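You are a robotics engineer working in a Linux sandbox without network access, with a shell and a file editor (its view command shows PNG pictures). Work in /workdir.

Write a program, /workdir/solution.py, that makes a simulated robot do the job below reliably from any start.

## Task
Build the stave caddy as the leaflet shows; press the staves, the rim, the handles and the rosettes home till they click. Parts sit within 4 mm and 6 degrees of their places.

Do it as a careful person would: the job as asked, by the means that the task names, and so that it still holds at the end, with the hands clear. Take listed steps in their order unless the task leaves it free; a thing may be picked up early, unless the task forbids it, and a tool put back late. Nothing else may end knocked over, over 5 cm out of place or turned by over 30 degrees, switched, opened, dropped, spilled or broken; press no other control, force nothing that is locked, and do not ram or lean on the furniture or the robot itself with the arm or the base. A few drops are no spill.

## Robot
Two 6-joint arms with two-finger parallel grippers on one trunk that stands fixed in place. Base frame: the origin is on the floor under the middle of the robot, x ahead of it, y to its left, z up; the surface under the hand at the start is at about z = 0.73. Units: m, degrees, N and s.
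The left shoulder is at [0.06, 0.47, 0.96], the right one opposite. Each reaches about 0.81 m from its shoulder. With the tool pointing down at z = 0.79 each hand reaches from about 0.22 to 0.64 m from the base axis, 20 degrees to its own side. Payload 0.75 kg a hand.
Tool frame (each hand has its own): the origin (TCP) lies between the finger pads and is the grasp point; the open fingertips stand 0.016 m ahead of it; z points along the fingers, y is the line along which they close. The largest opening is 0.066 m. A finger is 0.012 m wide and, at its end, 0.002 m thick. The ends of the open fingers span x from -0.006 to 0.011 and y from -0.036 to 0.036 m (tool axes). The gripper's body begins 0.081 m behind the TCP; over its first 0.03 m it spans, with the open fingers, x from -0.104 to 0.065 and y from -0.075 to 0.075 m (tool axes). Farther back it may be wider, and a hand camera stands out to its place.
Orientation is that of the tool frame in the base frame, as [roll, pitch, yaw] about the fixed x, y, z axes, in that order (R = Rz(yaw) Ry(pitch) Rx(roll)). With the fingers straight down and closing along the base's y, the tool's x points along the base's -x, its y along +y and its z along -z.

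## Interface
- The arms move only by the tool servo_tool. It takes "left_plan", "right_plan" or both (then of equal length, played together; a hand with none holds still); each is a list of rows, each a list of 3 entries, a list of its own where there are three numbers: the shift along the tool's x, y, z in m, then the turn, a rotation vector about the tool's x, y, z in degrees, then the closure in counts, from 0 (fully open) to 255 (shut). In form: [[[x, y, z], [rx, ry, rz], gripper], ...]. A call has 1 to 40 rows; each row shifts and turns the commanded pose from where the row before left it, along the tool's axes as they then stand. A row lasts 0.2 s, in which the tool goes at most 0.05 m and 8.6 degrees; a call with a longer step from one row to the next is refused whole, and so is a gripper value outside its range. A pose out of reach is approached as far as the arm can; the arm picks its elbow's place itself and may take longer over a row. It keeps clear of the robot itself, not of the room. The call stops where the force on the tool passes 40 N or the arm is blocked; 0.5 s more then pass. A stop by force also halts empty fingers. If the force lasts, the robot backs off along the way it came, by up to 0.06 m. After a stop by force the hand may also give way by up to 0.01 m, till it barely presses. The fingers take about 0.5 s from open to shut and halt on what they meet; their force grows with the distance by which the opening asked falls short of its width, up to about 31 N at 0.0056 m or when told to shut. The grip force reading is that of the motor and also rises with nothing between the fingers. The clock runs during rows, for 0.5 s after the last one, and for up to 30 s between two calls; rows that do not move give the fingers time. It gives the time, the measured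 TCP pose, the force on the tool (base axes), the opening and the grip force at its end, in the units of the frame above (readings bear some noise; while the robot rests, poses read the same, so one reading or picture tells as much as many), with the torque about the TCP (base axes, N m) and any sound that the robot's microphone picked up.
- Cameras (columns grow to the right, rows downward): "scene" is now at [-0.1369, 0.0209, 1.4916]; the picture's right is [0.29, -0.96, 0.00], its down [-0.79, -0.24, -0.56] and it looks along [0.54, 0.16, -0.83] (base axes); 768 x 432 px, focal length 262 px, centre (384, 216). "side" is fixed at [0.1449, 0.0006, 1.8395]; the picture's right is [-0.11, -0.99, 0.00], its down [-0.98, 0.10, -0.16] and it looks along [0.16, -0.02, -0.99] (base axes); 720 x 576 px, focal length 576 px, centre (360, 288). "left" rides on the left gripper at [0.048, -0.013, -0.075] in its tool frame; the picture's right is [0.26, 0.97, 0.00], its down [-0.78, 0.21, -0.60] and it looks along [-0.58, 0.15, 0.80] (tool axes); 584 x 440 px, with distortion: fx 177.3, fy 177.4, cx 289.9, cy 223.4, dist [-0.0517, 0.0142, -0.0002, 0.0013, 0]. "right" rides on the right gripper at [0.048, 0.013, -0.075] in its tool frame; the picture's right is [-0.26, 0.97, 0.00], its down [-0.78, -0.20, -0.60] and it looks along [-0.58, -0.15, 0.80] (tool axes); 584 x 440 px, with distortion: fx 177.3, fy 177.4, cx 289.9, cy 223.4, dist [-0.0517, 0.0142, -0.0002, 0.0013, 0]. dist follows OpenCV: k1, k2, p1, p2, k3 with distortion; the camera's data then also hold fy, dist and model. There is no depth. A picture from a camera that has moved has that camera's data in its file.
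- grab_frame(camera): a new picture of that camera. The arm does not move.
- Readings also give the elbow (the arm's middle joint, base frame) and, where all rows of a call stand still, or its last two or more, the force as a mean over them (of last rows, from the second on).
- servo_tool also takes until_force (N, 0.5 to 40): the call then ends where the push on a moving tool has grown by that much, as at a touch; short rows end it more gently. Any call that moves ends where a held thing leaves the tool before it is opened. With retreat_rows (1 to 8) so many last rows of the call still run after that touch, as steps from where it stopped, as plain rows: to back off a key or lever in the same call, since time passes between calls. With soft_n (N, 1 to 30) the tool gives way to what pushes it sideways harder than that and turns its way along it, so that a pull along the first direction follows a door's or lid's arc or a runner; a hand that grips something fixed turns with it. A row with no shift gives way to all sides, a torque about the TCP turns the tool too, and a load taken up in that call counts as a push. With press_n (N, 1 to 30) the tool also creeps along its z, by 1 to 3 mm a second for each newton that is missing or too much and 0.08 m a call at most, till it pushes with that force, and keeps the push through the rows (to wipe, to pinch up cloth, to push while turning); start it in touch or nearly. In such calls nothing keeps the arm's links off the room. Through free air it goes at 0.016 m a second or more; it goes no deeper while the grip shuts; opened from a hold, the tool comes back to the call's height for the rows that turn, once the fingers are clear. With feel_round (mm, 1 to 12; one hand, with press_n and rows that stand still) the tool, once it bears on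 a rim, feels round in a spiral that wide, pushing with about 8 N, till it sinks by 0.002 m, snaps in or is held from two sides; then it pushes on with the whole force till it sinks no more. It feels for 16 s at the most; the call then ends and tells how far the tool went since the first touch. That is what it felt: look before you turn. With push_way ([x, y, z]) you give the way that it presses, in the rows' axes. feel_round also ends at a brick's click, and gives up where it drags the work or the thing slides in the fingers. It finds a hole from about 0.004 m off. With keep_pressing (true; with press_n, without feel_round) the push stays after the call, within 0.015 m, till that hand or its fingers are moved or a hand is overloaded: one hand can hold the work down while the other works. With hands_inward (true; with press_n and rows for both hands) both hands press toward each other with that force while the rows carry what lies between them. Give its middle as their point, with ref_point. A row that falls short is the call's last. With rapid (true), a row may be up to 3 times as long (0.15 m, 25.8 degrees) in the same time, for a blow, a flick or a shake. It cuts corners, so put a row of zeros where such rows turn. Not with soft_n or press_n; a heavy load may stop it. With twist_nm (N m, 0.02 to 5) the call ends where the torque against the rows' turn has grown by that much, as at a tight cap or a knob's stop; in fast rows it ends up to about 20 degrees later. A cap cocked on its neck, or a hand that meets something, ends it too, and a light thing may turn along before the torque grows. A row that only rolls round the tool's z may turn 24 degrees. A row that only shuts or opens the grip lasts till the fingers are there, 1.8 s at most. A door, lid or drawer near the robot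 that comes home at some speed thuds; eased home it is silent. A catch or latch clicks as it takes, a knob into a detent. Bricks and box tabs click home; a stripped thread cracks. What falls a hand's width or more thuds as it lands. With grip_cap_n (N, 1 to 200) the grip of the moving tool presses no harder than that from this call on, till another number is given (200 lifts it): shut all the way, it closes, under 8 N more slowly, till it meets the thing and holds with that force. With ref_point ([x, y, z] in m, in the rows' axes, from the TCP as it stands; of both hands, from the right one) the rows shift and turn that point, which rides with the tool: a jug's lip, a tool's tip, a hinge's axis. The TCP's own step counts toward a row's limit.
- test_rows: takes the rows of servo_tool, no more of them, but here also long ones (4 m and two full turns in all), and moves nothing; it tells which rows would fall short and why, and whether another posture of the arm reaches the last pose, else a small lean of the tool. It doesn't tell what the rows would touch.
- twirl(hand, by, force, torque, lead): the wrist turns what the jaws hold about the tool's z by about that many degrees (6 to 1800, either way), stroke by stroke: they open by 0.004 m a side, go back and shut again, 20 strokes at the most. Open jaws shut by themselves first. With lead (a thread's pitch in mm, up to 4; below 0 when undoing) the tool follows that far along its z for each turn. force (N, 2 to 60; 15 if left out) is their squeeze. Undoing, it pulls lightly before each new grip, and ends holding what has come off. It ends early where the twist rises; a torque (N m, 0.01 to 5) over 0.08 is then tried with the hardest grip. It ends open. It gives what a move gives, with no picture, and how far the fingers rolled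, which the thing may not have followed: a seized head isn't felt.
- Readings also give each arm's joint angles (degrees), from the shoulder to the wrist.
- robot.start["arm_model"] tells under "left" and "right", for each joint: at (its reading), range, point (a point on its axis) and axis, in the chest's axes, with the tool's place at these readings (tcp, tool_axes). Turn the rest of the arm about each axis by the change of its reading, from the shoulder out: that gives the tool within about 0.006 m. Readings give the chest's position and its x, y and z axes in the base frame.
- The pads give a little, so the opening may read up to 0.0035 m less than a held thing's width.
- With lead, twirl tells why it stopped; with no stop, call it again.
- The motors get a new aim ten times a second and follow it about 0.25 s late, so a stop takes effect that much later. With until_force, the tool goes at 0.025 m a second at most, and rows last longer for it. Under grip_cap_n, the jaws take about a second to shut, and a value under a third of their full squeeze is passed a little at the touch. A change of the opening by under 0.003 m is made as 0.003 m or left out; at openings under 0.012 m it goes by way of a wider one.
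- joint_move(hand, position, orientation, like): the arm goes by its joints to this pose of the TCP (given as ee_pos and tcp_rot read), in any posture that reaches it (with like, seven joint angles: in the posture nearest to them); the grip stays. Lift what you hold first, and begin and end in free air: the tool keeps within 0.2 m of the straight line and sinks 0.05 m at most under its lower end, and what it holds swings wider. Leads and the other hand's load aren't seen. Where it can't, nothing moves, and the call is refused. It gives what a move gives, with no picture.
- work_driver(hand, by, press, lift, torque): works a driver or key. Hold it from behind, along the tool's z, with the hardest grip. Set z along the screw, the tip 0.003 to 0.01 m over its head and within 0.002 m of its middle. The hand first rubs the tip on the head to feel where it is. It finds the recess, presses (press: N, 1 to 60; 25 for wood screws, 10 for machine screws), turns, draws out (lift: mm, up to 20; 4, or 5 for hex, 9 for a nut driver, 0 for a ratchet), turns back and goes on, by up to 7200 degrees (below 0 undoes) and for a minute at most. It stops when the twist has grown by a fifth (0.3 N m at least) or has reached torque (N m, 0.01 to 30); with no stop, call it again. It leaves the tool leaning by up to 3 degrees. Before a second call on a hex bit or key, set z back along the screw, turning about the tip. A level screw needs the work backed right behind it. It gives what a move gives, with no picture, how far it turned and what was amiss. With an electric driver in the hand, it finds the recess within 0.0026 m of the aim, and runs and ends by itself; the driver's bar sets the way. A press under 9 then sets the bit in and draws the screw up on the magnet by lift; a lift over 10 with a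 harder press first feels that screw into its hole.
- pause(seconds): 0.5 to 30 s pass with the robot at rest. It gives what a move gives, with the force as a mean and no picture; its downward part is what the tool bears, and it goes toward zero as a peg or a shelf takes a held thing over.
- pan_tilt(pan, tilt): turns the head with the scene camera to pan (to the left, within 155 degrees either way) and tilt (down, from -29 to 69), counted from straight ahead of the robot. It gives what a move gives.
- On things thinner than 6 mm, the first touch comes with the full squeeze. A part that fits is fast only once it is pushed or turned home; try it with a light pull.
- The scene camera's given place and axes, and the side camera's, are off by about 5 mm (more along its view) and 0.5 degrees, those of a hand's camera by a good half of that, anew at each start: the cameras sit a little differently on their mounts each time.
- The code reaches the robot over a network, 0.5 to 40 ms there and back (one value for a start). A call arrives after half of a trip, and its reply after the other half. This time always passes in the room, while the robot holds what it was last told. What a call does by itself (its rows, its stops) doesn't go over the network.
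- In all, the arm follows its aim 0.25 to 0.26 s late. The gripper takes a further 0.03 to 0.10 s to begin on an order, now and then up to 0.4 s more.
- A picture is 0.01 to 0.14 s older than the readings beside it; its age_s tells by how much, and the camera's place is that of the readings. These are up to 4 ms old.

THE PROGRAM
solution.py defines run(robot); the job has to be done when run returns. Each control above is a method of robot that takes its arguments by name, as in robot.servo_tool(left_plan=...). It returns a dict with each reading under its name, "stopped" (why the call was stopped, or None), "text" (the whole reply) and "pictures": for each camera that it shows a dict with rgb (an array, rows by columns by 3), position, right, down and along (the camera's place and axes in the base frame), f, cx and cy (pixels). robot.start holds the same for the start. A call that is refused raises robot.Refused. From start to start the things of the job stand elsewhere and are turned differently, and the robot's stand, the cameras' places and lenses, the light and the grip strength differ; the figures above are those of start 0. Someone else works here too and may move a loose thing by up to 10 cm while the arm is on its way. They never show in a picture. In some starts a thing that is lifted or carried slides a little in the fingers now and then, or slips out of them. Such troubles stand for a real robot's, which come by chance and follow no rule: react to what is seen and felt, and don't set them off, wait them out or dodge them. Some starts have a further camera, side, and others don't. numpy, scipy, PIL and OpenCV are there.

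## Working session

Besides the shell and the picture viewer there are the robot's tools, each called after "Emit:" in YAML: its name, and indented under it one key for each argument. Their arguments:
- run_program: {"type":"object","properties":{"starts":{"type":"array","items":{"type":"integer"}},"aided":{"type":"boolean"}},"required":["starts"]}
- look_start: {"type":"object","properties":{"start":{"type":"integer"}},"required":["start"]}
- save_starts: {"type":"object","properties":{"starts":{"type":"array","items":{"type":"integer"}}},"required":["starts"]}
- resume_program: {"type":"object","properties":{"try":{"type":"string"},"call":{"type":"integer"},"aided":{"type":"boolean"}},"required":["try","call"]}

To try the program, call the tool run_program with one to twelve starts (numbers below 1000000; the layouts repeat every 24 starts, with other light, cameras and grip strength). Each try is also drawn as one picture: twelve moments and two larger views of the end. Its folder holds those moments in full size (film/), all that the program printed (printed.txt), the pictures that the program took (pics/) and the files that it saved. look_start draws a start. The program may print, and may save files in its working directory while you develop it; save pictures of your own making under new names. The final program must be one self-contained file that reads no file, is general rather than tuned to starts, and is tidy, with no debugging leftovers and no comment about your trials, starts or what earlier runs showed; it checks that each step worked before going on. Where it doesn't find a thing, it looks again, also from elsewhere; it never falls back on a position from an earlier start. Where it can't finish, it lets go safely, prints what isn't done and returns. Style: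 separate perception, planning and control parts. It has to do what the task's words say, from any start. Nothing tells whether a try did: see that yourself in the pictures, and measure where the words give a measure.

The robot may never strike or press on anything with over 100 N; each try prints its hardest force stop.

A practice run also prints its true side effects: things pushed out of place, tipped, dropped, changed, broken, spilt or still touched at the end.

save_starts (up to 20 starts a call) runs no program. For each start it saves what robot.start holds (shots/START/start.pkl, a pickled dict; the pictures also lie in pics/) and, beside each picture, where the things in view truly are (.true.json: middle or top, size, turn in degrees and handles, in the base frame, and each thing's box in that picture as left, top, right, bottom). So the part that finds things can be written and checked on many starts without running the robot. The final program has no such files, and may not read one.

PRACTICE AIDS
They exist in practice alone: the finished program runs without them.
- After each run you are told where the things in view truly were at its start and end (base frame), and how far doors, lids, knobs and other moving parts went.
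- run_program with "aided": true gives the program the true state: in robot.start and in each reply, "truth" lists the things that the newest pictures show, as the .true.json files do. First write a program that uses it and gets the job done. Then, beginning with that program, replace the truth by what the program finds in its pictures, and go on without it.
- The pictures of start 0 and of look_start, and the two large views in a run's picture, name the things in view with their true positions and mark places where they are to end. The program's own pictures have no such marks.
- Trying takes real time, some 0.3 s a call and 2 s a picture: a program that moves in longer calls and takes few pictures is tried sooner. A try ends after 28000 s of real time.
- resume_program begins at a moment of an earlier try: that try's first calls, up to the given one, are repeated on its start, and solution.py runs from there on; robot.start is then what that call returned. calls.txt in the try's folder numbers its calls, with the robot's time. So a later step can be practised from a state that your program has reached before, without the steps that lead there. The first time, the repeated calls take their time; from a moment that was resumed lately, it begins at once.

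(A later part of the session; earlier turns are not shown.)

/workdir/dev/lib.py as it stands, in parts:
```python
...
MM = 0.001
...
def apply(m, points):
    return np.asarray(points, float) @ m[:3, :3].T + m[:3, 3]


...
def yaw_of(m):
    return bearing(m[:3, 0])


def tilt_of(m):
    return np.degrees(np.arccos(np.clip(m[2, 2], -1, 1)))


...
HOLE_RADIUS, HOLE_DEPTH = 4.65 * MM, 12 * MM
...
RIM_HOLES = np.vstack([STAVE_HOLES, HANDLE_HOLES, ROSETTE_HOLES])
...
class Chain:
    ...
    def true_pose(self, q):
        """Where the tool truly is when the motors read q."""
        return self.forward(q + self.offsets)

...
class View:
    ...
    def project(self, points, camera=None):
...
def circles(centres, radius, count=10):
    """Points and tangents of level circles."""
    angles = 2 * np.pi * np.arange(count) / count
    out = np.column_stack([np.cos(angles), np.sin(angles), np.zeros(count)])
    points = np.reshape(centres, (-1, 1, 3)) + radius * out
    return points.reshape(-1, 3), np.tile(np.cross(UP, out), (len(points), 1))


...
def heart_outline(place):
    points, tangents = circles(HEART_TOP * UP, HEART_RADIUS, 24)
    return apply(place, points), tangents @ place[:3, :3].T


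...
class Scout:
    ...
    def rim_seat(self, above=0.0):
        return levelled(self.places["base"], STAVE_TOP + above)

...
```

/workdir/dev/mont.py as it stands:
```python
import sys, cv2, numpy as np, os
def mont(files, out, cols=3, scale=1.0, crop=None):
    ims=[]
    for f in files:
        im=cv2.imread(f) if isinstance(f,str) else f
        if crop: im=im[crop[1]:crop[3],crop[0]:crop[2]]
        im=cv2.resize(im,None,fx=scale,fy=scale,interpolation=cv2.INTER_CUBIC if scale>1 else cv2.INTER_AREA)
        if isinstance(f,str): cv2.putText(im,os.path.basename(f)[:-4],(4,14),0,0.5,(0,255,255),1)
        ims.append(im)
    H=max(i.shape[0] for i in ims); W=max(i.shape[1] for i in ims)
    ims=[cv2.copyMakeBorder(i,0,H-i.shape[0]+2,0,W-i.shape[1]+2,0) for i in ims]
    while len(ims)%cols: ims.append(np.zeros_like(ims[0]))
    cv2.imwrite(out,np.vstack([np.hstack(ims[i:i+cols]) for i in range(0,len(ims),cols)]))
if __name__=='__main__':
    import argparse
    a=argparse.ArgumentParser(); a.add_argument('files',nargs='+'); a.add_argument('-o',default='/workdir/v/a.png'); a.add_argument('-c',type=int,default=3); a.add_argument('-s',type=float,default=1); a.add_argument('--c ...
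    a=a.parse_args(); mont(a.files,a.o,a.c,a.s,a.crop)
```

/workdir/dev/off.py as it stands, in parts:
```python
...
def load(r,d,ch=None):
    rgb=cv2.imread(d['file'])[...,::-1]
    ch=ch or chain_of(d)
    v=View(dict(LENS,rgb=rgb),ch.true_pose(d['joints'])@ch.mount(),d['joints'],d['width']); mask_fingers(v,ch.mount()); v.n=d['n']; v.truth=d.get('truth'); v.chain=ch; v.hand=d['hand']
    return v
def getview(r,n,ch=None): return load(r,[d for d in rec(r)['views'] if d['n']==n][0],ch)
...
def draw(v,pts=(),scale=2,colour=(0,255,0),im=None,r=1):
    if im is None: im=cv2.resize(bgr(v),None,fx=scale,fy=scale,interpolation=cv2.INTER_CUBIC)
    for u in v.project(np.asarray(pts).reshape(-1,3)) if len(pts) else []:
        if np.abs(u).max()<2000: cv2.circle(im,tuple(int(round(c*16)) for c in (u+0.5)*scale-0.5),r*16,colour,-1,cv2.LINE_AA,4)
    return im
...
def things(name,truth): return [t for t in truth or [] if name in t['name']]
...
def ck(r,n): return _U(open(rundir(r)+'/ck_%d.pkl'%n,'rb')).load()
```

```bash
cd /workdir/dev; cat src/43_pad* src/44_bands* src/47_handle* src/48_caddy*
```

```text
PAD_CORE = box_sides(*np.subtract(PAD_HALF, PAD_ROUNDING), 3 * MM, 9)


def blueness(view):
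    if "blue" not in view.cache:
        view.cache["blue"] = 150 * np.log((view.rgb[..., 2] + 15) / (view.rgb[..., 1] + 15))
    return view.cache["blue"]


def fit_pad(views, place, spread):
    """The pose of the pad's underside, from a guess, and how well its outline bears that out."""
    def outline(change, eye):
        pad = moved(place, change)
        points, normals = apply(pad, PAD_CORE[0]), PAD_CORE[1] @ pad[:3, :3].T
        far = ((eye - points) * normals).sum(1) < 0
        points[:, 2] += np.where(far, PAD_THICKNESS - PAD_ROUNDING, PAD_ROUNDING)
        tangents = np.cross(UP, normals)
        return points + PAD_ROUNDING * unit(np.cross(tangents, eye - points)), tangents

    change, marks = fit_outline(views, outline, spread, layer=blueness, reaches=(6, 3, 2))
    return moved(place, change), support(marks)


def pad_guesses(view, middle, half, z):
    """Poses of patches that are purple and as large as the pad, the likeliest first."""
    chart = Chart(middle, half, z + 0.7 * PAD_THICKNESS, 2 * MM)
    shown = view.shows(chart.points)
    if not shown.any():
        return []
    layer = chart.of(view, blueness(view))
    layer = shown * np.clip(layer - np.median(layer[shown]), -15, 70)

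    def paint(x, y):
        beyond = box_distance(x, y, *PAD_HALF)
        inside, around = beyond < 0, (beyond > 4 * MM) & (beyond < 16 * MM)
        return inside / inside.sum() - around / around.sum()

    found = chart.matches(layer, paint, 0.07, np.arange(0, 180, 5), 3, 0.05)
    return [flat_pose(x, y, z, yaw) for x, y, yaw, score in found if score > 12]


def find_pads(view, middle, half, z, spread=(10, 10, 10)):
    """Poses at which the view seems to show the pad lying at height z, the likeliest first."""
    fits = [fit_pad([view], guess, spread) for guess in pad_guesses(view, middle, half, z)]
    return [place for place, backing in sorted(fits, key=lambda fit: -fit[1]) if backing > 0.6]


def ring_line(half_x, half_y, radius, step):
    """Points and tangents along a rectangle with rounded corners."""
    points, tangents = [], []
    for angle, (out, along) in zip((0, 90, 180, 270), itertools.cycle([(half_x, half_y), (half_y, half_x)])):
        straight = np.linspace(radius - along, along - radius, int(2 * along / step))
        points += [out * heading(angle) + s * heading(angle + 90) for s in straight]
        points.append((out - radius) * heading(angle) + (along - radius) * heading(angle + 90) + radius * heading(angle + 45))
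        tangents += [heading(angle + 90)] * len(straight) + [heading(angle + 135)]
    return np.array(points), np.array(tangents)


BAND_LINE = ring_line(*BAND_HALF, BAND_CORNER, 3.5 * MM)


def band_wall(places, eye):
    """Middle points and tangents of a band's wall, and the offsets to its outline as seen from the eye."""
    axes, origins = np.swapaxes(places[..., :3, :3], -1, -2), places[..., None, :3, 3]
    centres, tangents, up = (BAND_LINE[0] + BAND_HEIGHT / 2 * UP) @ axes + origins, BAND_LINE[1] @ axes, axes[..., 2:, :]
    side = unit(np.cross(tangents, centres - eye))
    return centres, tangents, 3 * MM * side + 5.2 * MM * np.sign((side * up).sum(-1, keepdims=True)) * up


def band_outline(place, eye):
    """Points and tangents of both outlines of a band's wall."""
    centres, tangents, offsets = band_wall(place, eye)
    return np.vstack([centres + offsets, centres - offsets]), np.vstack([tangents, tangents])


def band_relief(view, places):
    """How clearly the wall of a band at each of these poses stands out from both its sides (0 to 1)."""
    if "relief" not in view.cache:
        light = cv2.GaussianBlur(np.log(view.rgb + 25), (0, 0), 0.8)
        grey = light.mean(2, keepdims=True)
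        view.cache["relief"] = np.dstack([0.6 * grey + 1.5 * (light - grey), 0.5 * roughness(view)]).astype(np.float32)
    centres, tangents, offsets = band_wall(places, view.eye)
    beyond = offsets + 3 * MM * unit(np.cross(tangents, np.cross(offsets, tangents)))
    pixels = view.project(np.array([centres + beyond, centres - beyond, centres + 0.55 * offsets, centres - 0.55 * offsets]))
    looks = view.read(pixels, view.cache["relief"])
    looks = ndimage.uniform_filter1d(looks, 3, axis=-2, mode="wrap")
    contrast = np.linalg.norm(looks[:2, None] - looks[2:], axis=-1).min((0, 1))
    shown = (view.read(pixels, view.free) > 0.99).all(0)
    return (shown * contrast / (contrast + 0.15)).sum(-1) / np.maximum(shown.sum(-1), 0.5 * shown.shape[-1])


def roughness(view):
    """How busy the picture is about each pixel, from 0 to 1."""
    if "rough" not in view.cache:
        light = cv2.GaussianBlur(np.log(view.rgb + 25), (0, 0), 0.8)
        slope = np.hypot(cv2.Sobel(light, cv2.CV_32F, 1, 0), cv2.Sobel(light, cv2.CV_32F, 0, 1)).mean(2) / 8
        view.cache["rough"] = cv2.GaussianBlur(slope / (slope + 0.04), (0, 0), 1.0)
    return view.cache["rough"]


def band_guesses(view, middle, half, z):
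    """Poses of rings that are as large as a band and rougher than what is about them."""
    chart = Chart(middle, half, z + 0.6 * BAND_HEIGHT, 2 * MM)
    shown = view.shows(chart.points)
    if not shown.any():
        return []
    layer = chart.of(view, roughness(view))
    layer = shown * (layer - np.median(layer[shown]))

    def paint(x, y):
        beyond = box_distance(x, y, *BAND_HALF, BAND_CORNER)
        wall, inside, outside = np.abs(beyond) < 4 * MM, np.abs(beyond + 20 * MM) < 6 * MM, np.abs(beyond - 16 * MM) < 4 * MM
        return wall / wall.sum() - 0.7 * inside / inside.sum() - 0.3 * outside / outside.sum()

    found = chart.matches(layer, paint, 0.1, np.arange(0, 180, 4), 6, 0.06)
    return [flat_pose(x, y, z, yaw) for x, y, yaw, score in found if score > 0.16]


def fit_band(views, place):
    """The pose of a band that lies flat, from a guess, and how well its outline and relief bear it out."""
    def relief(trials):
        places = np.array([moved(place, trial) for trial in trials])
        return np.mean([band_relief(view, places) for view in views], 0)

    start, best = climb(relief, np.zeros(3), (4, 4, 2.5), 3)
    change, marks = fit_outline(views, lambda c, eye: band_outline(moved(place, start + c), eye), (2, 2, 1.5), reaches=(3, 2, 1.5))
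    return moved(place, start + change), (support(marks) + best) / 2


def band_contrast(view, places):
    """How clearly the colour changes across the outline of a band at each of these poses (0 to 1)."""
    if "hue" not in view.cache:
        light = cv2.GaussianBlur(np.log(view.rgb + 25), (0, 0), 1.0)
        view.cache["hue"] = 4 * light - 3.7 * light.mean(2, keepdims=True)
    centres, tangents, offsets = band_wall(places, view.eye)
    across = 1.5 * MM * unit(np.cross(tangents, np.cross(offsets, tangents)))
    pixels = view.project(centres + np.multiply.outer([1, -1], [offsets - across, offsets + across]))
    hues, shown = view.read(pixels, view.cache["hue"]), (view.read(pixels, view.free) > 0.99).all(1)
    changes = ndimage.uniform_filter1d((hues[:, 0] - hues[:, 1]) * shown[..., None], 5, axis=-2, mode="wrap")
    contrast = np.linalg.norm(changes, axis=-1)
    return (contrast / (contrast + 0.15) * shown).sum((0, -1)) / np.maximum(shown.sum((0, -1)), 0.6 * shown.shape[-1])


def about_wall(roll):
    """The turn about the gripped wall, in a band's frame, that raises the opposite wall."""
    pivot = np.array([0, BAND_HALF[1], BAND_HEIGHT / 2])
    return pose(pivot, spin(0, -roll)) @ pose(-pivot)


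def sight_held_band(views, tools, load):
    """The pose in the tool frame of a band that may have slid, swung or drooped in the fingers, and its contrast."""
    def slid(trial):
        return nudged(np.eye(4), (trial[0], 0, trial[1], 0, trial[2], 0)) @ load @ about_wall(-trial[3])

    def score(trials):
        loads = np.diag([1, 0.985, 1, 1]) @ np.array([slid(trial) for trial in trials])
        contrast = np.mean([band_contrast(view, tool @ loads) for view, tool in zip(views, tools)], 0)
        return contrast - 0.008 * (soften(trials / (5, 1.5, 2, 3), 1) ** 2).sum(1)

    trials = np.array(list(itertools.product(np.arange(-9.6, 9.7, 1.6), (-3, 0, 3, 6), range(-15, 16, 3), (0, 4, 8, 12))))
    best, contrast = climb(score, trials[score(trials).argmax()], (1, 2, 2, 1.5))
    note("held band", best, contrast)
    return slid(best), contrast


def colour_shares(view, place, colour):
    """For each of a band's four walls, the share of its visible top that has this colour."""
    top = apply(place, BAND_LINE[0] + (BAND_HEIGHT - 3 * MM) * UP)
    red, green, blue = view.read(view.project(top), cv2.GaussianBlur(view.rgb + 10, (0, 0), 1)).T
    brown = (red > 1.5 * blue) & (red * blue < 1.17 * green ** 2)
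    colours = np.select([brown, red + blue - 2 * green > 21, green < 120], ["brown", "pink", "black"], "cream")
    walls = view.shows(top)[:, None] & (BAND_LINE[1] @ np.array([heading(angle) for angle in (0, 90, 180, 270)]).T > 0.9)
    return (colours == colour) @ walls.astype(float) / np.maximum(walls.sum(0), 8)


def find_bands(view, middle, half, z):
    """The poses of the bands that the view seems to show at height z, by colour."""
    found = {}
    for place, backing in sorted((fit_band([view], guess) for guess in band_guesses(view, middle, half, z)), key=lambda fit: -fit[1]):
        for colour in BANDS:
            if backing > 0.47 and colour_shares(view, place, colour).mean() > 0.6:
                found.setdefault(colour, place)
    return found


def handle_outline(place, eye):
    """Points and tangents of a handle's outer outline, as seen from the eye."""
    corners = apply(place, HANDLE_CORNERS)
    bars = np.roll(corners, -1, 0) - corners
    rays = unit(corners - eye)
    facing = np.sign((eye - place[:3, 3]) @ place[:3, 1])
    sides = facing * unit(np.cross(bars, rays))
    straight = (corners + HANDLE_RADIUS * sides)[:, None] + np.linspace(0.05, 0.95, 12)[:, None] * bars[:, None]
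    before = np.roll(sides, 1, 0)
    onward = facing * np.cross(rays, before)
    bends = np.arccos(np.clip((before * sides).sum(1), -1, 1))[:, None, None] * np.linspace(0.2, 0.8, 4)[:, None]
    outward = np.cos(bends) * before[:, None] + np.sin(bends) * onward[:, None]
    points = np.concatenate([straight, corners[:, None] + HANDLE_RADIUS * outward], 1)
    tangents = np.concatenate([np.broadcast_to(unit(bars)[:, None], straight.shape), np.cross(rays[:, None], outward)], 1)
    return points.reshape(-1, 3), tangents.reshape(-1, 3)


def sight_held_handle(views, tool, load):
    """The pose in the tool frame of the handle in the fingers; the last view was taken at this tool pose."""
    views = [view.riding_with(views[-1]) for view in views]
    change, marks = fit_outline(views, lambda c, eye: handle_outline(tool @ nudged(load, c), eye), (3, 0.5, 1.5, 0.5, 0.7, 0.5),
                                reaches=(5, 3, 2, 1.5))
    note("held handle", change, support(marks))
    return nudged(load, change * [1, 0, 1, 0, 1, 0])


def handle_shows(view, place):
    """The share of a handle's top that the view shows grey and wrapped."""
    top = apply(place, np.linspace(*HANDLE_CORNERS[1:3], 24))
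    pixels = view.project(top[view.shows(top)])
    if len(pixels) < 8:
        return 0.0
    red, _, blue = view.read(pixels).T
    return np.mean((view.read(pixels, roughness(view)) > 0.4) & (blue > 0.68 * red))


def redness(view):
    if "red" not in view.cache:
        view.cache["red"] = np.log(view.rgb + 10) @ np.float32([100, -170, 70])
    return view.cache["red"]


def heart_outline(place):
    points, tangents = circles(HEART_TOP * UP, HEART_RADIUS, 24)
    return apply(place, points), tangents @ place[:3, :3].T


def rosette_likeness(view, middle, places):
    """How well rosettes at these poses explain the red and the cream about a point (1 at best)."""
    points = Chart(middle, 0.03, middle[2], 1.25 * MM).points
    points = points[view.shows(points)]
    if not len(points):
        return np.zeros(len(places))
    pixels = view.project(points)
    red, blue = view.read(pixels, redness(view)), view.read(pixels)[:, 2] + 10
    plain, full = np.percentile(red, (40, 97))
    red = np.clip(2 * (red - plain) / max(full - plain, 30) - 0.4, 0, 1)
    cream = np.clip(2 * blue / np.average(blue, weights=red + 1e-3) - 2.4, 0, 1) * (1 - red)
    eyes, rays = (view.eye - places[:, None, :3, 3]) @ places[:, :3, :3], (points - view.eye) @ places[:, :3, :3]
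    depths = []
    for height, radius, half in ROSETTE_BALLS:
        eye, ray = (eyes - height * UP) / (radius, radius, half), rays / (radius, radius, half)
        nearest = -(eye * ray).sum(-1) / (ray * ray).sum(-1)
        inside = (1 - ((eye + nearest[..., None] * ray) ** 2).sum(-1)) / (ray * ray).sum(-1)
        depths.append(np.where(inside > 0, nearest - np.sqrt(np.abs(inside)), np.inf))
    petals, heart, _ = (depths == np.min(depths, 0)) & np.isfinite(depths)
    return (petals @ (2 * red - 1) + heart @ (2 * cream - 1)) / (red.sum() + heart.sum(1) + 30)


def fit_rosette(views, place, rise=0.1):
    """The pose of a rosette that stands or has tipped over, from a guess, and its likeness.

    rise is how far (mm) it may be from the guessed height.
    """
    middle = apply(place, ROSETTE_FACE * UP)

    def likeness(places):
        return np.mean([rosette_likeness(view, middle, np.array(places)) for view in views], 0)

    def lying(x, y, way, tilt=ROSETTE_TIPPED):
        turn = spin(2, way) @ spin(1, tilt)
        return pose((*middle[:2] + np.array([x, y]) * MM - ROSETTE_FACE * turn[:2, 2], place[2, 3]), turn)

    shift, marks = fit_outline(views, lambda shift, eye: heart_outline(shifted(lying(0, 0, 0, 0), shift * MM)), (3, 3, rise),
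                               layer=redness, reaches=(4, 3, 2))
    standing = shifted(lying(0, 0, 0, 0), shift * MM)
    trials = list(itertools.product(range(-8, 9, 4), range(-8, 9, 4), range(0, 360, 45)))
    start = trials[likeness([lying(*trial) for trial in trials]).argmax()]
    best, score = climb(lambda trials: likeness([lying(*trial) for trial in trials]), start, (1.5, 1.5, 12), 3)
    return max((standing, (likeness([standing])[0] + support(marks)) / 2), (lying(*best), score), key=lambda fit: fit[1])


def find_rosettes(view, middle, half, z):
    """Poses at which the view seems to show rosettes whose pins end at height z."""
    chart = Chart(middle, half, z + ROSETTE_FACE, 1.5 * MM)
    layer = view.shows(chart.points) * np.clip(chart.of(view, redness(view)), 0, 70)

    def paint(x, y):
        r = np.hypot(x, y) / ROSETTE_RADIUS
        petals, around = (r > 0.3) & (r < 0.9), (r > 1.2) & (r < 1.6)
        return petals / petals.sum() - around / around.sum()

    guesses = [pose((x, y, z)) for x, y, _, score in chart.matches(layer, paint, 0.025, [0], 4, 0.025) if score > 14]
    fits = [fit_rosette([view], guess) for guess in guesses]
    return [place for place, likeness in fits if likeness > 0.36]


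def sight_held_rosette(view, tool, load):
    """The pose in the tool frame of the rosette that the fingers squash, and the fit's support."""
    def outline(change, eye):
        slid = nudged(tool, (change[0], change[1], 0, 0, 0, 0))
        return heart_outline(slid @ np.diag([1, 0.88 + change[2] / 100, 1, 1]) @ load)

    view = view.riding_with(view)
    trials = np.array([(x, 0, 0) for x in range(-8, 9)], float)
    scores = [edge_strength(view, *outline(trial, view.eye))[0].mean() for trial in trials]
    fits = [fit_outline([view], outline, (4, 1, 10), start, redness, (4, 3, 2)) for start in (np.zeros(3), trials[np.argmax(scores)])]
    change, marks = max(fits, key=lambda fit: support(fit[1]))
    note("held rosette", change, [support(f[1]) for f in fits])
    return shifted(load, np.array([change[0], 0, 0]) * MM), support(marks)


def fit_board(view, place, holes, radius, depth, standing, bare):
    """The pose of a drilled board's top, from a guess, by its free holes and by the staves in the others,
    of which the share bare is hidden from below.

    Returns the pose, the fit's support, and the support for each hole or its stave.
    """
    def outline(change, eye):
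        mouths = apply(moved(place, change), holes)
        staves = stave_outline(eye, mouths - depth * UP, mouths + (STAVE_LENGTH - depth) * UP, bare)
        rings = circles(mouths, radius, 22)
        return [np.where(standing[:, None, None], stave, ring.reshape(stave.shape)).reshape(-1, 3)
                for stave, ring in zip(staves, rings)]

    points, tangents = outline(np.zeros(3), view.eye)
    trials = np.array(list(itertools.product(np.arange(-9, 9.1, 1.5), np.arange(-9, 9.1, 1.5), (-2, 0, 2), [0])))
    placed = laid_out(trials[:, :3] * [MM, MM, 1] + [*place[:2, 3], 0], points - place[:3, 3] * [1, 1, 0])
    starts = [np.zeros(4), trials[edge_strength(view, placed, tangents)[0].mean(1).argmax()]]
    spread = (10, 10, 10, 2 if standing.all() else 0.01)
    change, marks = max((fit_outline([view], outline, spread, start) for start in starts), key=lambda fit: support(fit[1]))
    return moved(place, change), support(marks), np.array([support(each) for each in marks.reshape(len(holes), -1)])


def fit_caddy(view, place, standing, layers):
    """fit_board for the base, with these staves standing and so many bands about them."""
    bare = max(0.3, (HOLE_DEPTH + layers * BAND_HEIGHT + 2 * MM) / STAVE_LENGTH)
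    if not standing.all():
        view = view.behind([apply(place, PAD_BODY)])
    return fit_board(view, place, STAVE_HOLES, HOLE_RADIUS, HOLE_DEPTH, standing, bare)


def fit_rack(view, place, racked):
    """fit_board for the stave rack, whose pose is that of its underside."""
    top, backing, each = fit_board(view, shifted(place, RACK_HEIGHT * UP), RACK_PLACES, RACK_HOLE_RADIUS, RACK_HEIGHT, racked, 0.3)
    return shifted(top, -RACK_HEIGHT * UP), backing, each
```

```bash
cd /workdir/dev; cat off.py; cat h10.py; cat mres.sh; cat devlog.py; cat e20.py; cat x3.py; cat ed.py
```

```text
from lib import *
import pickle,json,glob,os,time
np.set_printoptions(suppress=True,linewidth=220,precision=2)
def rundir(r): return r if os.path.isdir(r) else sorted(glob.glob(f'/workdir/runs/{r}*'))[0]
import functools
@functools.lru_cache(64)
def rec(r):
    R=pickle.load(open(rundir(r)+'/rec.pkl','rb'))
    for h in ('left','right'):
        fs=sorted((f for f in glob.glob(f'{rundir(r)}/pics/*_{h}.png') if not os.path.basename(f).startswith('000')),key=lambda f:int(os.path.basename(f).split('_')[0]))
        vs=[d for d in R['views'] if d['hand']==h]
        for d,f in zip(vs[::-1],fs[::-1]): d['file']=f
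    return R
LENS=dict(f=177.3,fy=177.4,cx=289.9,cy=223.4,dist=[-0.0517,0.0142,-0.0002,0.0013,0])
import geo
_p=geo.start(0)['pictures']['right']; LENS={k:_p[k] for k in LENS}
def chain_of(d):
    ch=Chain(d['hand']); ch.offsets=d['offsets']; ch.mount_error=d['mount']; return ch
def load(r,d,ch=None):
    rgb=cv2.imread(d['file'])[...,::-1]
    ch=ch or chain_of(d)
    v=View(dict(LENS,rgb=rgb),ch.true_pose(d['joints'])@ch.mount(),d['joints'],d['width']); mask_fingers(v,ch.mount()); v.n=d['n']; v.truth=d.get('truth'); v.chain=ch; v.hand=d['hand']
    return v
def getview(r,n,ch=None): return load(r,[d for d in rec(r)['views'] if d['n']==n][0],ch)
def bgr(v): return np.ascontiguousarray(np.clip(v.rgb if hasattr(v,'rgb') else v,0,255).astype(np.uint8)[...,::-1])
def draw(v,pts=(),scale=2,colour=(0,255,0),im=None,r=1):
    if im is None: im=cv2.resize(bgr(v),None,fx=scale,fy=scale,interpolation=cv2.INTER_CUBIC)
    for u in v.project(np.asarray(pts).reshape(-1,3)) if len(pts) else []:
        if np.abs(u).max()<2000: cv2.circle(im,tuple(int(round(c*16)) for c in (u+0.5)*scale-0.5),r*16,colour,-1,cv2.LINE_AA,4)
    return im
def ortho(v,frame,hx,hy,res=0.25e-3):
    xs=np.arange(-hx,hx,res)+res/2; ys=np.arange(-hy,hy,res)+res/2
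    P=np.stack(np.broadcast_arrays(xs[None,:],-ys[:,None],0.),-1)
    u=v.project(apply(frame,P)).astype(np.float32)
    return cv2.remap(bgr(v),u,None,cv2.INTER_CUBIC)
from mont import mont
def things(name,truth): return [t for t in truth or [] if name in t['name']]
import lib as _lib
class _U(pickle.Unpickler):
    def persistent_load(self,i): return None
    def find_class(self,m,n): return getattr(_lib,n) if hasattr(_lib,n) and isinstance(getattr(_lib,n),type) and not m.startswith(('numpy','scipy')) else super().find_class(m,n)
def ck(r,n): return _U(open(rundir(r)+'/ck_%d.pkl'%n,'rb')).load()
from off import *
import re,sys
for f in sorted(glob.glob('/workdir/runs/%s_*'%sys.argv[1])):
    L=open(f+'/log.txt').read().split('\n'); V={d['n']:d for d in rec(f)['views']}
    W={c[0]:c[3].get('left_width') for c in rec(f)['calls']}
    out=''
    for l in L:
        m=re.match(r'\[(\d+)\] (.*)',l)
        if not m: continue
        n,t=int(m.group(1)),m.group(2)
        def tr(n):
            d=V.get(n)
            if not d: return 'none'
            b=things('base',d['truth']); on=[x for x in things('band',d['truth']) if x['centre'][2]>0.815]
            if not b or not on: return ' (not held)'
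            b=b[0]; x=max(on,key=lambda x:x['centre'][2]); T=chain_of(d).true_pose(d['joints'])
            B=flat_pose(*b['centre'][:2],STAVE_TOP+0.009,b['yaw']); near=np.sign(apply(inverse(B),T[:3,3]))*[1,1,0]+UP
            p=apply(inverse(B),x['centre'])/MM*near
            return ' (%3.0f %3.0f %3.0f y%2d t%2d)'%(*p,wrap(x['yaw']-b['yaw'],180),x['tilt'])
        if t.startswith('band grip'):
            if out: print(out)
            out='%s %d lean %s'%(f[-2:],n,t.split('] ')[1].split()[2][:-2]); first=True; on=True
        elif not out: continue
        elif t.startswith('band again'): out+=' dz%s'%''
        elif t.startswith('reached') and on: out+=' z%4.1f'%float(t.split('[')[1][:-1].split()[2])
        elif t.startswith('band play'): out+=' w%.1f'%(W[n]*1000)
        elif t.startswith('held band'): out+=' c%.2f'%float(t.split('] ')[1])+(tr(n) if first else ''); first=False
        elif t.startswith('stage'): out+=tr(n+1)
        elif t.startswith('TRUTH'): out+=' '+t.split()[2]; on=False
    if out: print(out)
#!/bin/bash
# usage: mres.sh "CASES list" [extra scripts]
cd /workdir/dev; echo "CASES = $1" > ckname.py; shift; ./build.sh devlog.py ckname.py "$@" multi.py && python -c "import lib"

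# ---------------- development harness (not part of the final program) ----------------
import pickle, time, os, traceback
np.set_printoptions(suppress=True, linewidth=200, precision=2)
LOG = open("log.txt", "w")
REC = dict(calls=[], views=[], notes=[])
def log(*a):
    print("[%d]" % Spy.n, *a, file=LOG); LOG.flush()
class Spy:
    n = 0
    truth = {}
    def __init__(self, robot):
        self.r = robot; self.start = robot.start; self.Refused = robot.Refused
        Spy.truth = robot.start.get("truth"); Spy.last_truth = Spy.truth
    def __getattr__(self, name):
        def call(**kw):
            r = getattr(self.r, name)(**kw); Spy.n += 1
            if r.get("truth") and name == "grab_frame": Spy.last_truth = r["truth"]
            REC["calls"].append((Spy.n, name, {k: v for k, v in kw.items() if not k.endswith("_plan")}, {k: v for k, v in r.items() if k not in ("pictures",)}))
            extra = [l for l in r.get("text", "").split("\n") if l and not l.startswith(("left_", "right_", "time_s", "chest", "head pan", "right joints", "left joints", "stops so far")) and l.strip()]
            if name != "grab_frame" and extra: log("   >>", " | ".join(extra)[:300])
            return r
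        return call
_look, _send = Arm.look, Arm.send
def look(self, *a, **k):
    v = _look(self, *a, **k); v.n = Spy.n; v.truth = Spy.last_truth
    REC["views"].append(dict(n=Spy.n, hand=self.name, joints=v.joints, width=v.width, camera=v.camera, offsets=self.chain.offsets.copy(), mount=self.chain.mount_error.copy(), truth=Spy.last_truth))
    return v
def send(self, aims, *a, **k):
    try: _send(self, aims, *a, **k)
    finally: REC["notes"].append(("send", Spy.n, self.name, np.array(aims), self.aim.copy(), self.joints.copy(), self.goal.copy(), self.trail.copy(), self.trails.copy(), None, self.force.copy(), self.width))
Arm.look, Arm.send = look, send
def save_rec(): pickle.dump(REC, open("rec.pkl", "wb"))
def things(name, truth=None): return [t for t in (truth or Spy.last_truth or []) if name in t["name"]]

def checkpoint(job, tag):
    log("checkpoint", tag)
    if tag != "ready": job = copy.copy(job); job.table_views = []; job.records = []; job.outlines = {}
    class P(pickle.Pickler):
        def persistent_id(self, o): return "robot" if isinstance(o, Spy) else None
        def reducer_override(self, o):
            if isinstance(o, View): return (View.__new__, (View,), {k: ({} if k == "cache" else v.astype(np.uint8) if k in ("rgb", "free") else v) for k, v in o.__dict__.items()})
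            return NotImplemented
    import sys, types
    m = sys.modules.setdefault(__name__, types.ModuleType(__name__)); m.__dict__.update({k: v for k, v in globals().items() if isinstance(v, type)})
    with open("ck_%d.pkl" % Spy.n, "wb") as f: P(f).dump(job)
def restore(robot, path):
    class U(pickle.Unpickler):
        def persistent_load(self, i): return robot
        def find_class(self, m, n): return globals()[n] if n in globals() and isinstance(globals()[n], type) and not m.startswith(("numpy", "scipy")) else super().find_class(m, n)
    Spy.n = int(path.split("_")[-1][:-4])
    job = U(open(path, "rb")).load()
    for _, v in getattr(job, "table_views", []): v.rgb, v.free = v.rgb.astype(np.float32), v.free.astype(np.float32)
    fresh = Job(robot)
    for o, f in ((job, fresh), (job.left, fresh.left), (job.right, fresh.right)):
        for k, v in f.__dict__.items(): o.__dict__.setdefault(k, v)
    return job

def state(a, tag=""):
    T = a.tool; r = a.reply
    log(tag, "p", T[:3, 3] * 1000, "err", (T - a.target)[:3, 3] * 1000, "F", a.force, "w", round(a.width * 1000, 1), "side", a.side_push[:2])
def observe(arm, c, d=0.2, z=0.83):
    out = bearing(c - arm.chain.shoulder)
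    for lean in range(70, 0, -3):
        T = pose(np.array([c[0], c[1], z]) - d * heading(out), hand_down(out, lean))
        if arm.chain.margin(T) > 0: break
    log("observer lean", lean)
    arm.move(shifted(T, [0, 0, 0.05]), T)
def guarded(f):
    def run(robot):
        robot = Spy(robot)
        try: f(robot)
        except SystemError: log('END')
        except Exception:
            log(traceback.format_exc()); print(traceback.format_exc()[-120:])
        finally: save_rec()
    return run
def note(*w): log(*[round(float(x), 3) if isinstance(x, (float, np.floating)) else np.array(x) if isinstance(x, list) else x for x in w])
_sits = Job.band_sits
def band_sits(self, arm):
    r = _sits(self, arm)
    on = [t for t in things("band") if np.linalg.norm(t["centre"][:2] - self.places["base"][:2, 3]) < 0.04]
    if on or Spy.truth:
        good = len(on) == self.layers + 1 and all(t["tilt"] < 4 for t in on) and max(t["centre"][2] for t in on) < self.layer_height(1)
        log("TRUTH", r, good, [(t["centre"], t["yaw"], t["tilt"]) for t in on[-1:]] if not good else "")
        if not good and len(on) > self.layers: checkpoint(self, "hung"); raise RuntimeError("hung")
    return r
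Job.band_sits = band_sits
_ck = checkpoint
def checkpoint(job, tag):
    if tag == "low": job.left.look()
    else: _ck(job, tag)
_back = Job.back_off
def back_off(self, arm):
    _back(self, arm); checkpoint(self, "trouble")
Job.back_off = back_off
_lay = Job.lay_pad
def lay_pad(self): checkpoint(self, "centred"); _lay(self); checkpoint(self, "pad")
Job.lay_pad = lay_pad
_rim = Job.fit_on_rim
def fit_on_rim(self): _rim(self); checkpoint(self, "rim")
Job.fit_on_rim = fit_on_rim
TRIES = 7
run = guarded(run)
def watch(job):
    s0 = Arm.send
    def send(self, aims, *a, **k):
        s0(self, aims, *a, **k)
        if self.holds and self.tool[1, 3] > -0.12:
            self.look(); p, b = things("pad"), things("base")
            st = [t for t in things("stave") if t["centre"][1] > -0.12]
            log("W foot", apply(inverse(job.places["base"]), self.at(self.load[:3, 3])) / MM, "pad", p and (p[0]["centre"], p[0]["yaw"], p[0]["tilt"]), "base", b and (b[0]["centre"], b[0]["yaw"], b[0]["tilt"]), [(t["centre"], t["tilt"]) for t in st[:1]])
    Arm.send = send
def one_stave(job):
    arm = job.right
    holes = apply(job.places["base"], STAVE_HOLES)
    job.hole = np.where(job.standing, 0, np.linalg.norm(holes - arm.chain.shoulder, axis=1)).argmax()
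    job.persist(arm, job.take_stave, job.put_stave, job.stave_sits)
def sub(f,a,b,n=1):
    f='/workdir/dev/src/'+f if not f.startswith('/') else f
    s=open(f).read(); assert a in s,(f,a); open(f,'w').write(s.replace(a,b,n))
def between(f,a,b,new):
    f='/workdir/dev/src/'+f if not f.startswith('/') else f
    s=open(f).read(); i=s.index(a); j=s.index(b,i+1) if b else len(s); open(f,'w').write(s[:i]+new+s[j:])
```

```bash
cd /workdir/dev; grep -n "" /workdir/runs/050_start39/log.txt | sed -n '/checkpoint handle/,$p' | tail -90 | cut -c1-230
```

```text
274:[628] checkpoint handle
275:[630] handle? 0.0
276:[630] handle? 0.75
277:[630] handle grip 0.987 0.0
278:[634] reached [ 1.29 -0.02  1.97]
279:[635] closed 0.006
280:[638] caddy [ 0.15  0.34 84.22] -0.045 [0.85] None
281:[641] caddy [-0.15 -0.2  84.28] -0.023 [0.93] None
282:[641] held handle [ 1.83 -0.76  0.44 -0.2  -0.94  0.85] 0.481
283:[645] land [0.14 0.52 5.56] [-0.44  1.18 -1.41]
284:[647]    >> heard: snap
285:[647] press 2 [ 6.  -1.1 -0.5 -6.5  4.4] [ 9.5 -1.1 -0.6 -9.7 12.4] 1
286:[648] try -0.4 0 [0.14 0.52 5.56] [-0.44  1.18 -1.41] [-1.31 -0.09 -9.33] [0.4 3.3 1.5]
287:[652] caddy [-1.61 -1.18 84.74] 1.061 [0.7  0.68 0.52 0.16 0.17 0.18 0.05 0.11 0.11] None
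288:[652] handle on [0.88 0.92] True
289:[652] checkpoint handle
290:[656] rosette [ 498.82 -334.39  737.24] 0.0 0.0 0.78
291:[656] rosette grip 0.982 0.0 0.0
292:[658] rosette again [-0.3  -0.35  0.02] 0.0 0.543
293:[660] reached [ 0.52 -0.11 -0.12]
294:[661] closed 0.023
295:[664] caddy [ 0.19 -0.26 84.27] -0.077 [0.98] None
296:[666] caddy [ 0.27  0.19 84.49] -0.009 [0.97] None
297:[666] held rosette [-0.76  0.08 -8.87] [0.72 0.76]
298:[670] land [-0.1  -1.52  3.38] [-0.44 -0.37 -0.49]
299:[671] press 1 [ 6.  -0.3  0.  -0.6 11.9] [ 6.  -0.3  0.  -0.6 11.9] 0
300:[672] try -0.4 0 [-0.1  -1.52  3.38] [-0.44 -0.37 -0.49] [-1.14 -1.23 -0.32] [-1.7 -1.1 -0.9]
301:[674] caddy [-0.14  0.08 84.56] -0.009 [0.98] None
302:[674] TROUBLE it has missed its hole
303:[676] checkpoint trouble
304:[678] caddy [-0.07 -0.12 84.55] 0.056 [0.97] None
305:[680] caddy [ 0.37  0.13 84.62] 0.014 [0.98] None
306:[680] held rosette [ 0.16 -0.21 10.79] [0.72 0.72]
307:[682] land [-0.37  0.43  4.3 ] [ 0.4   0.83 -0.88]
308:[684] press 2 [ 6.   0.3  0.4 -0.9  8.9] [ 9.5  0.3 -0.1 -0.9 13.7] 0
309:[685] try -0.4 0 [-0.37  0.43  4.3 ] [ 0.4   0.83 -0.88] [-0.16 -0.96 -0.69] [-0.6 -0.7  0.4]
310:[687] caddy [-0.53 -0.01 84.38] -0.19 [0.95] None
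311:[687] TROUBLE it has missed its hole
312:[689] checkpoint trouble
313:[691] caddy [ 0.43 -0.22 84.61] 0.164 [0.96] None
314:[693] caddy [-0.05  0.08 84.44] -0.074 [0.97] None
315:[693] held rosette [-0.08 -0.09  9.96] [0.75 0.75]
316:[696] land [-0.34  0.03  4.88] [ 1.22 -0.47 -0.77]
317:[698] press 2 [ 6.   1.1 -0.7 -0.8  8.7] [ 9.5  1.1 -0.8 -0.8 13.7] 0
318:[699] try -1.9 0 [-0.34  0.03  4.88] [ 1.22 -0.47 -0.77] [-0.08 -2.46 -0.78] [-0.2 -0.5  0.1]
319:[701] caddy [-0.13  0.12 84.53] 0.157 [0.94] None
320:[701] TROUBLE it has missed its hole
321:[703] checkpoint trouble
322:[705] caddy [-0.03 -0.16 84.42] -0.202 [0.93] None
323:[707] caddy [ 0.07 -0.16 84.55] 0.043 [0.94] None
324:[707] held rosette [ 0.08 -0.15  9.7 ] [0.75 0.75]
325:[711] land [0.01 0.64 4.24] [ 0.13  0.06 -0.86]
326:[713] press 2 [ 6.  -0.1 -0.2 -0.8  7.8] [ 9.5 -0.1 -0.3 -0.8 14. ] 0
327:[714] try 1.1 0 [0.01 0.64 4.24] [ 0.13  0.06 -0.86] [-0.14 -0.03  0.68] [-1.9 -4.  -0.5]
328:[716] caddy [-0.11  0.32 84.29] 0.06 [0.98] None
329:[716] TROUBLE it has missed its hole
330:[718] checkpoint trouble
331:[720] caddy [-0.1  -0.1  84.76] -0.016 [0.96] None
332:[722] caddy [ 0.26 -0.2  84.31] -0.007 [0.95] None
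333:[722] held rosette [ 0.04 -0.14  9.17] [0.77 0.77]
334:[726] land [ 1.26  2.83 10.01] [ 0.07  0.25 -0.97]
335:[727] press 1 [ 6.   0.3  0.  -1.  10.4] [ 6.   0.3  0.  -1.  10.4] 0
336:[728] try -0.4 1.5 [ 1.26  2.83 10.01] [ 0.07  0.25 -0.97] [-1.21  0.55 -0.98] [-0.8 -0.7 -0.4]
337:[730] caddy [-0.3   0.22 84.42] 0.173 [0.95] None
338:[730] TROUBLE it has missed its hole
339:[732] checkpoint trouble
340:[734] caddy [ 0.13 -0.07 84.37] -0.23 [0.91] None
341:[736] caddy [-0.07  0.15 84.63] 0.099 [0.98] None
342:[736] held rosette [-0.08 -0.19 10.09] [0.79 0.79]
343:[740] land [0.6  0.53 5.44] [ 0.84  0.87 -0.88]
344:[742] press 2 [ 6.   0.6  0.6 -0.8  6.8] [ 9.5  0.8  0.1 -0.9 13.3] 0
345:[743] try -0.4 -1.5 [0.6  0.53 5.44] [ 0.84  0.87 -0.88] [ 1.61 -1.28 -0.9 ] [-0.4 -1.1 -0.7]
346:[745] caddy [-0.12 -0.16 84.41] -0.076 [0.95] None
347:[745] TROUBLE it has missed its hole
348:[747] checkpoint trouble
349:[749] caddy [ 0.21  0.04 84.83] 0.021 [0.99] None
350:[751] caddy [ 0.    0.15 84.65] 0.074 [0.99] None
351:[751] held rosette [-0.05 -0.09  9.1 ] [0.71 0.71]
352:[755] land [ 0.05 -0.37  3.7 ] [ 0.68  0.1  -0.89]
353:[757] press 2 [ 6.   0.5 -0.2 -0.8  6.5] [ 9.5  0.6  0.1 -0.9 14.6] 0
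354:[758] try -0.4 0 [ 0.05 -0.37  3.7 ] [ 0.68  0.1  -0.89] [ 0.07 -0.7   0.67] [-1.6 -4.1 -0.2]
355:[760] caddy [ 0.26  0.11 84.54] -0.176 [0.98] None
356:[760] TROUBLE it has missed its hole
357:[762] checkpoint trouble
358:[765] checkpoint trouble
359:[767] checkpoint trouble
```

```bash
cd /workdir/dev; cat > r39.py <<'EOF'
from off import *
r='050_start39'
job=ck(r,676)
ims=[]
for n in (666,680,693,707):
    v=getview(r,n)
    j=ck(r,{666:676,680:689,693:703,707:718}[n])
    rim=j.rim_seat()
    im=draw(v,apply(rim,np.vstack([circles(h,HOLE_RADIUS,16)[0] for h in RIM_HOLES])),scale=4,r=1)
    tool=v.chain.true_pose(v.joints)
    im=draw(v,heart_outline(tool@j.right.load)[0],scale=4,im=im,colour=(255,0,0))
    im=draw(v,apply(tool@j.right.load,np.array([[0,0,0],[0,0,0.01]])),scale=4,im=im,colour=(255,255,0),r=3)
    c=(v.project(apply(tool,np.zeros((1,3))))[0]*4).astype(int)
    ims.append(im[c[1]-300:c[1]+220,c[0]-340:c[0]+340])
    print(n,j.hole,j.right.load[:3,3]/MM,v.width, yaw_of(tool), 180-tilt_of(tool), things('base',v.truth), rim[:3,3])
cv2.imwrite('/workdir/v/a.png',np.vstack([np.hstack(ims[:2]),np.hstack(ims[2:])]))
EOF
python r39.py
```

```text
666 [-0.02  0.04  0.  ] [-1.28  0.   29.72] 0.0231 -164.34972540065633 0.37925451498330176 [{'name': 'drilled caddy base', 'centre': [0.35, -0.039, 0.739], 'size': [0.136, 0.104, 0.018], 'yaw': 167.0, 'tilt': 0, 'foot_top_z': [0.73, 0.748]}] [ 0.36 -0.04  0.83]
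680 [-0.02  0.04  0.  ] [-1.12  0.   29.72] 0.0296 -164.4474606559892 0.16781498624899882 [{'name': 'drilled caddy base', 'centre': [0.35, -0.039, 0.739], 'size': [0.136, 0.104, 0.018], 'yaw': 167.0, 'tilt': 0, 'foot_top_z': [0.73, 0.748]}] [ 0.36 -0.04  0.83]
693 [-0.02  0.04  0.  ] [-1.2   0.   29.72] 0.0296 -164.45285299823502 0.23291145572650862 [{'name': 'drilled caddy base', 'centre': [0.35, -0.039, 0.739], 'size': [0.136, 0.104, 0.018], 'yaw': 167.0, 'tilt': 0, 'foot_top_z': [0.73, 0.748]}] [ 0.36 -0.04  0.83]
707 [-0.02  0.04  0.  ] [-1.12  0.   29.72] 0.0296 -164.35832130046109 0.047780524092956966 [{'name': 'drilled caddy base', 'centre': [0.35, -0.039, 0.739], 'size': [0.136, 0.104, 0.018], 'yaw': 167.0, 'tilt': 0, 'foot_top_z': [0.73, 0.748]}] [ 0.36 -0.04  0.83]
```

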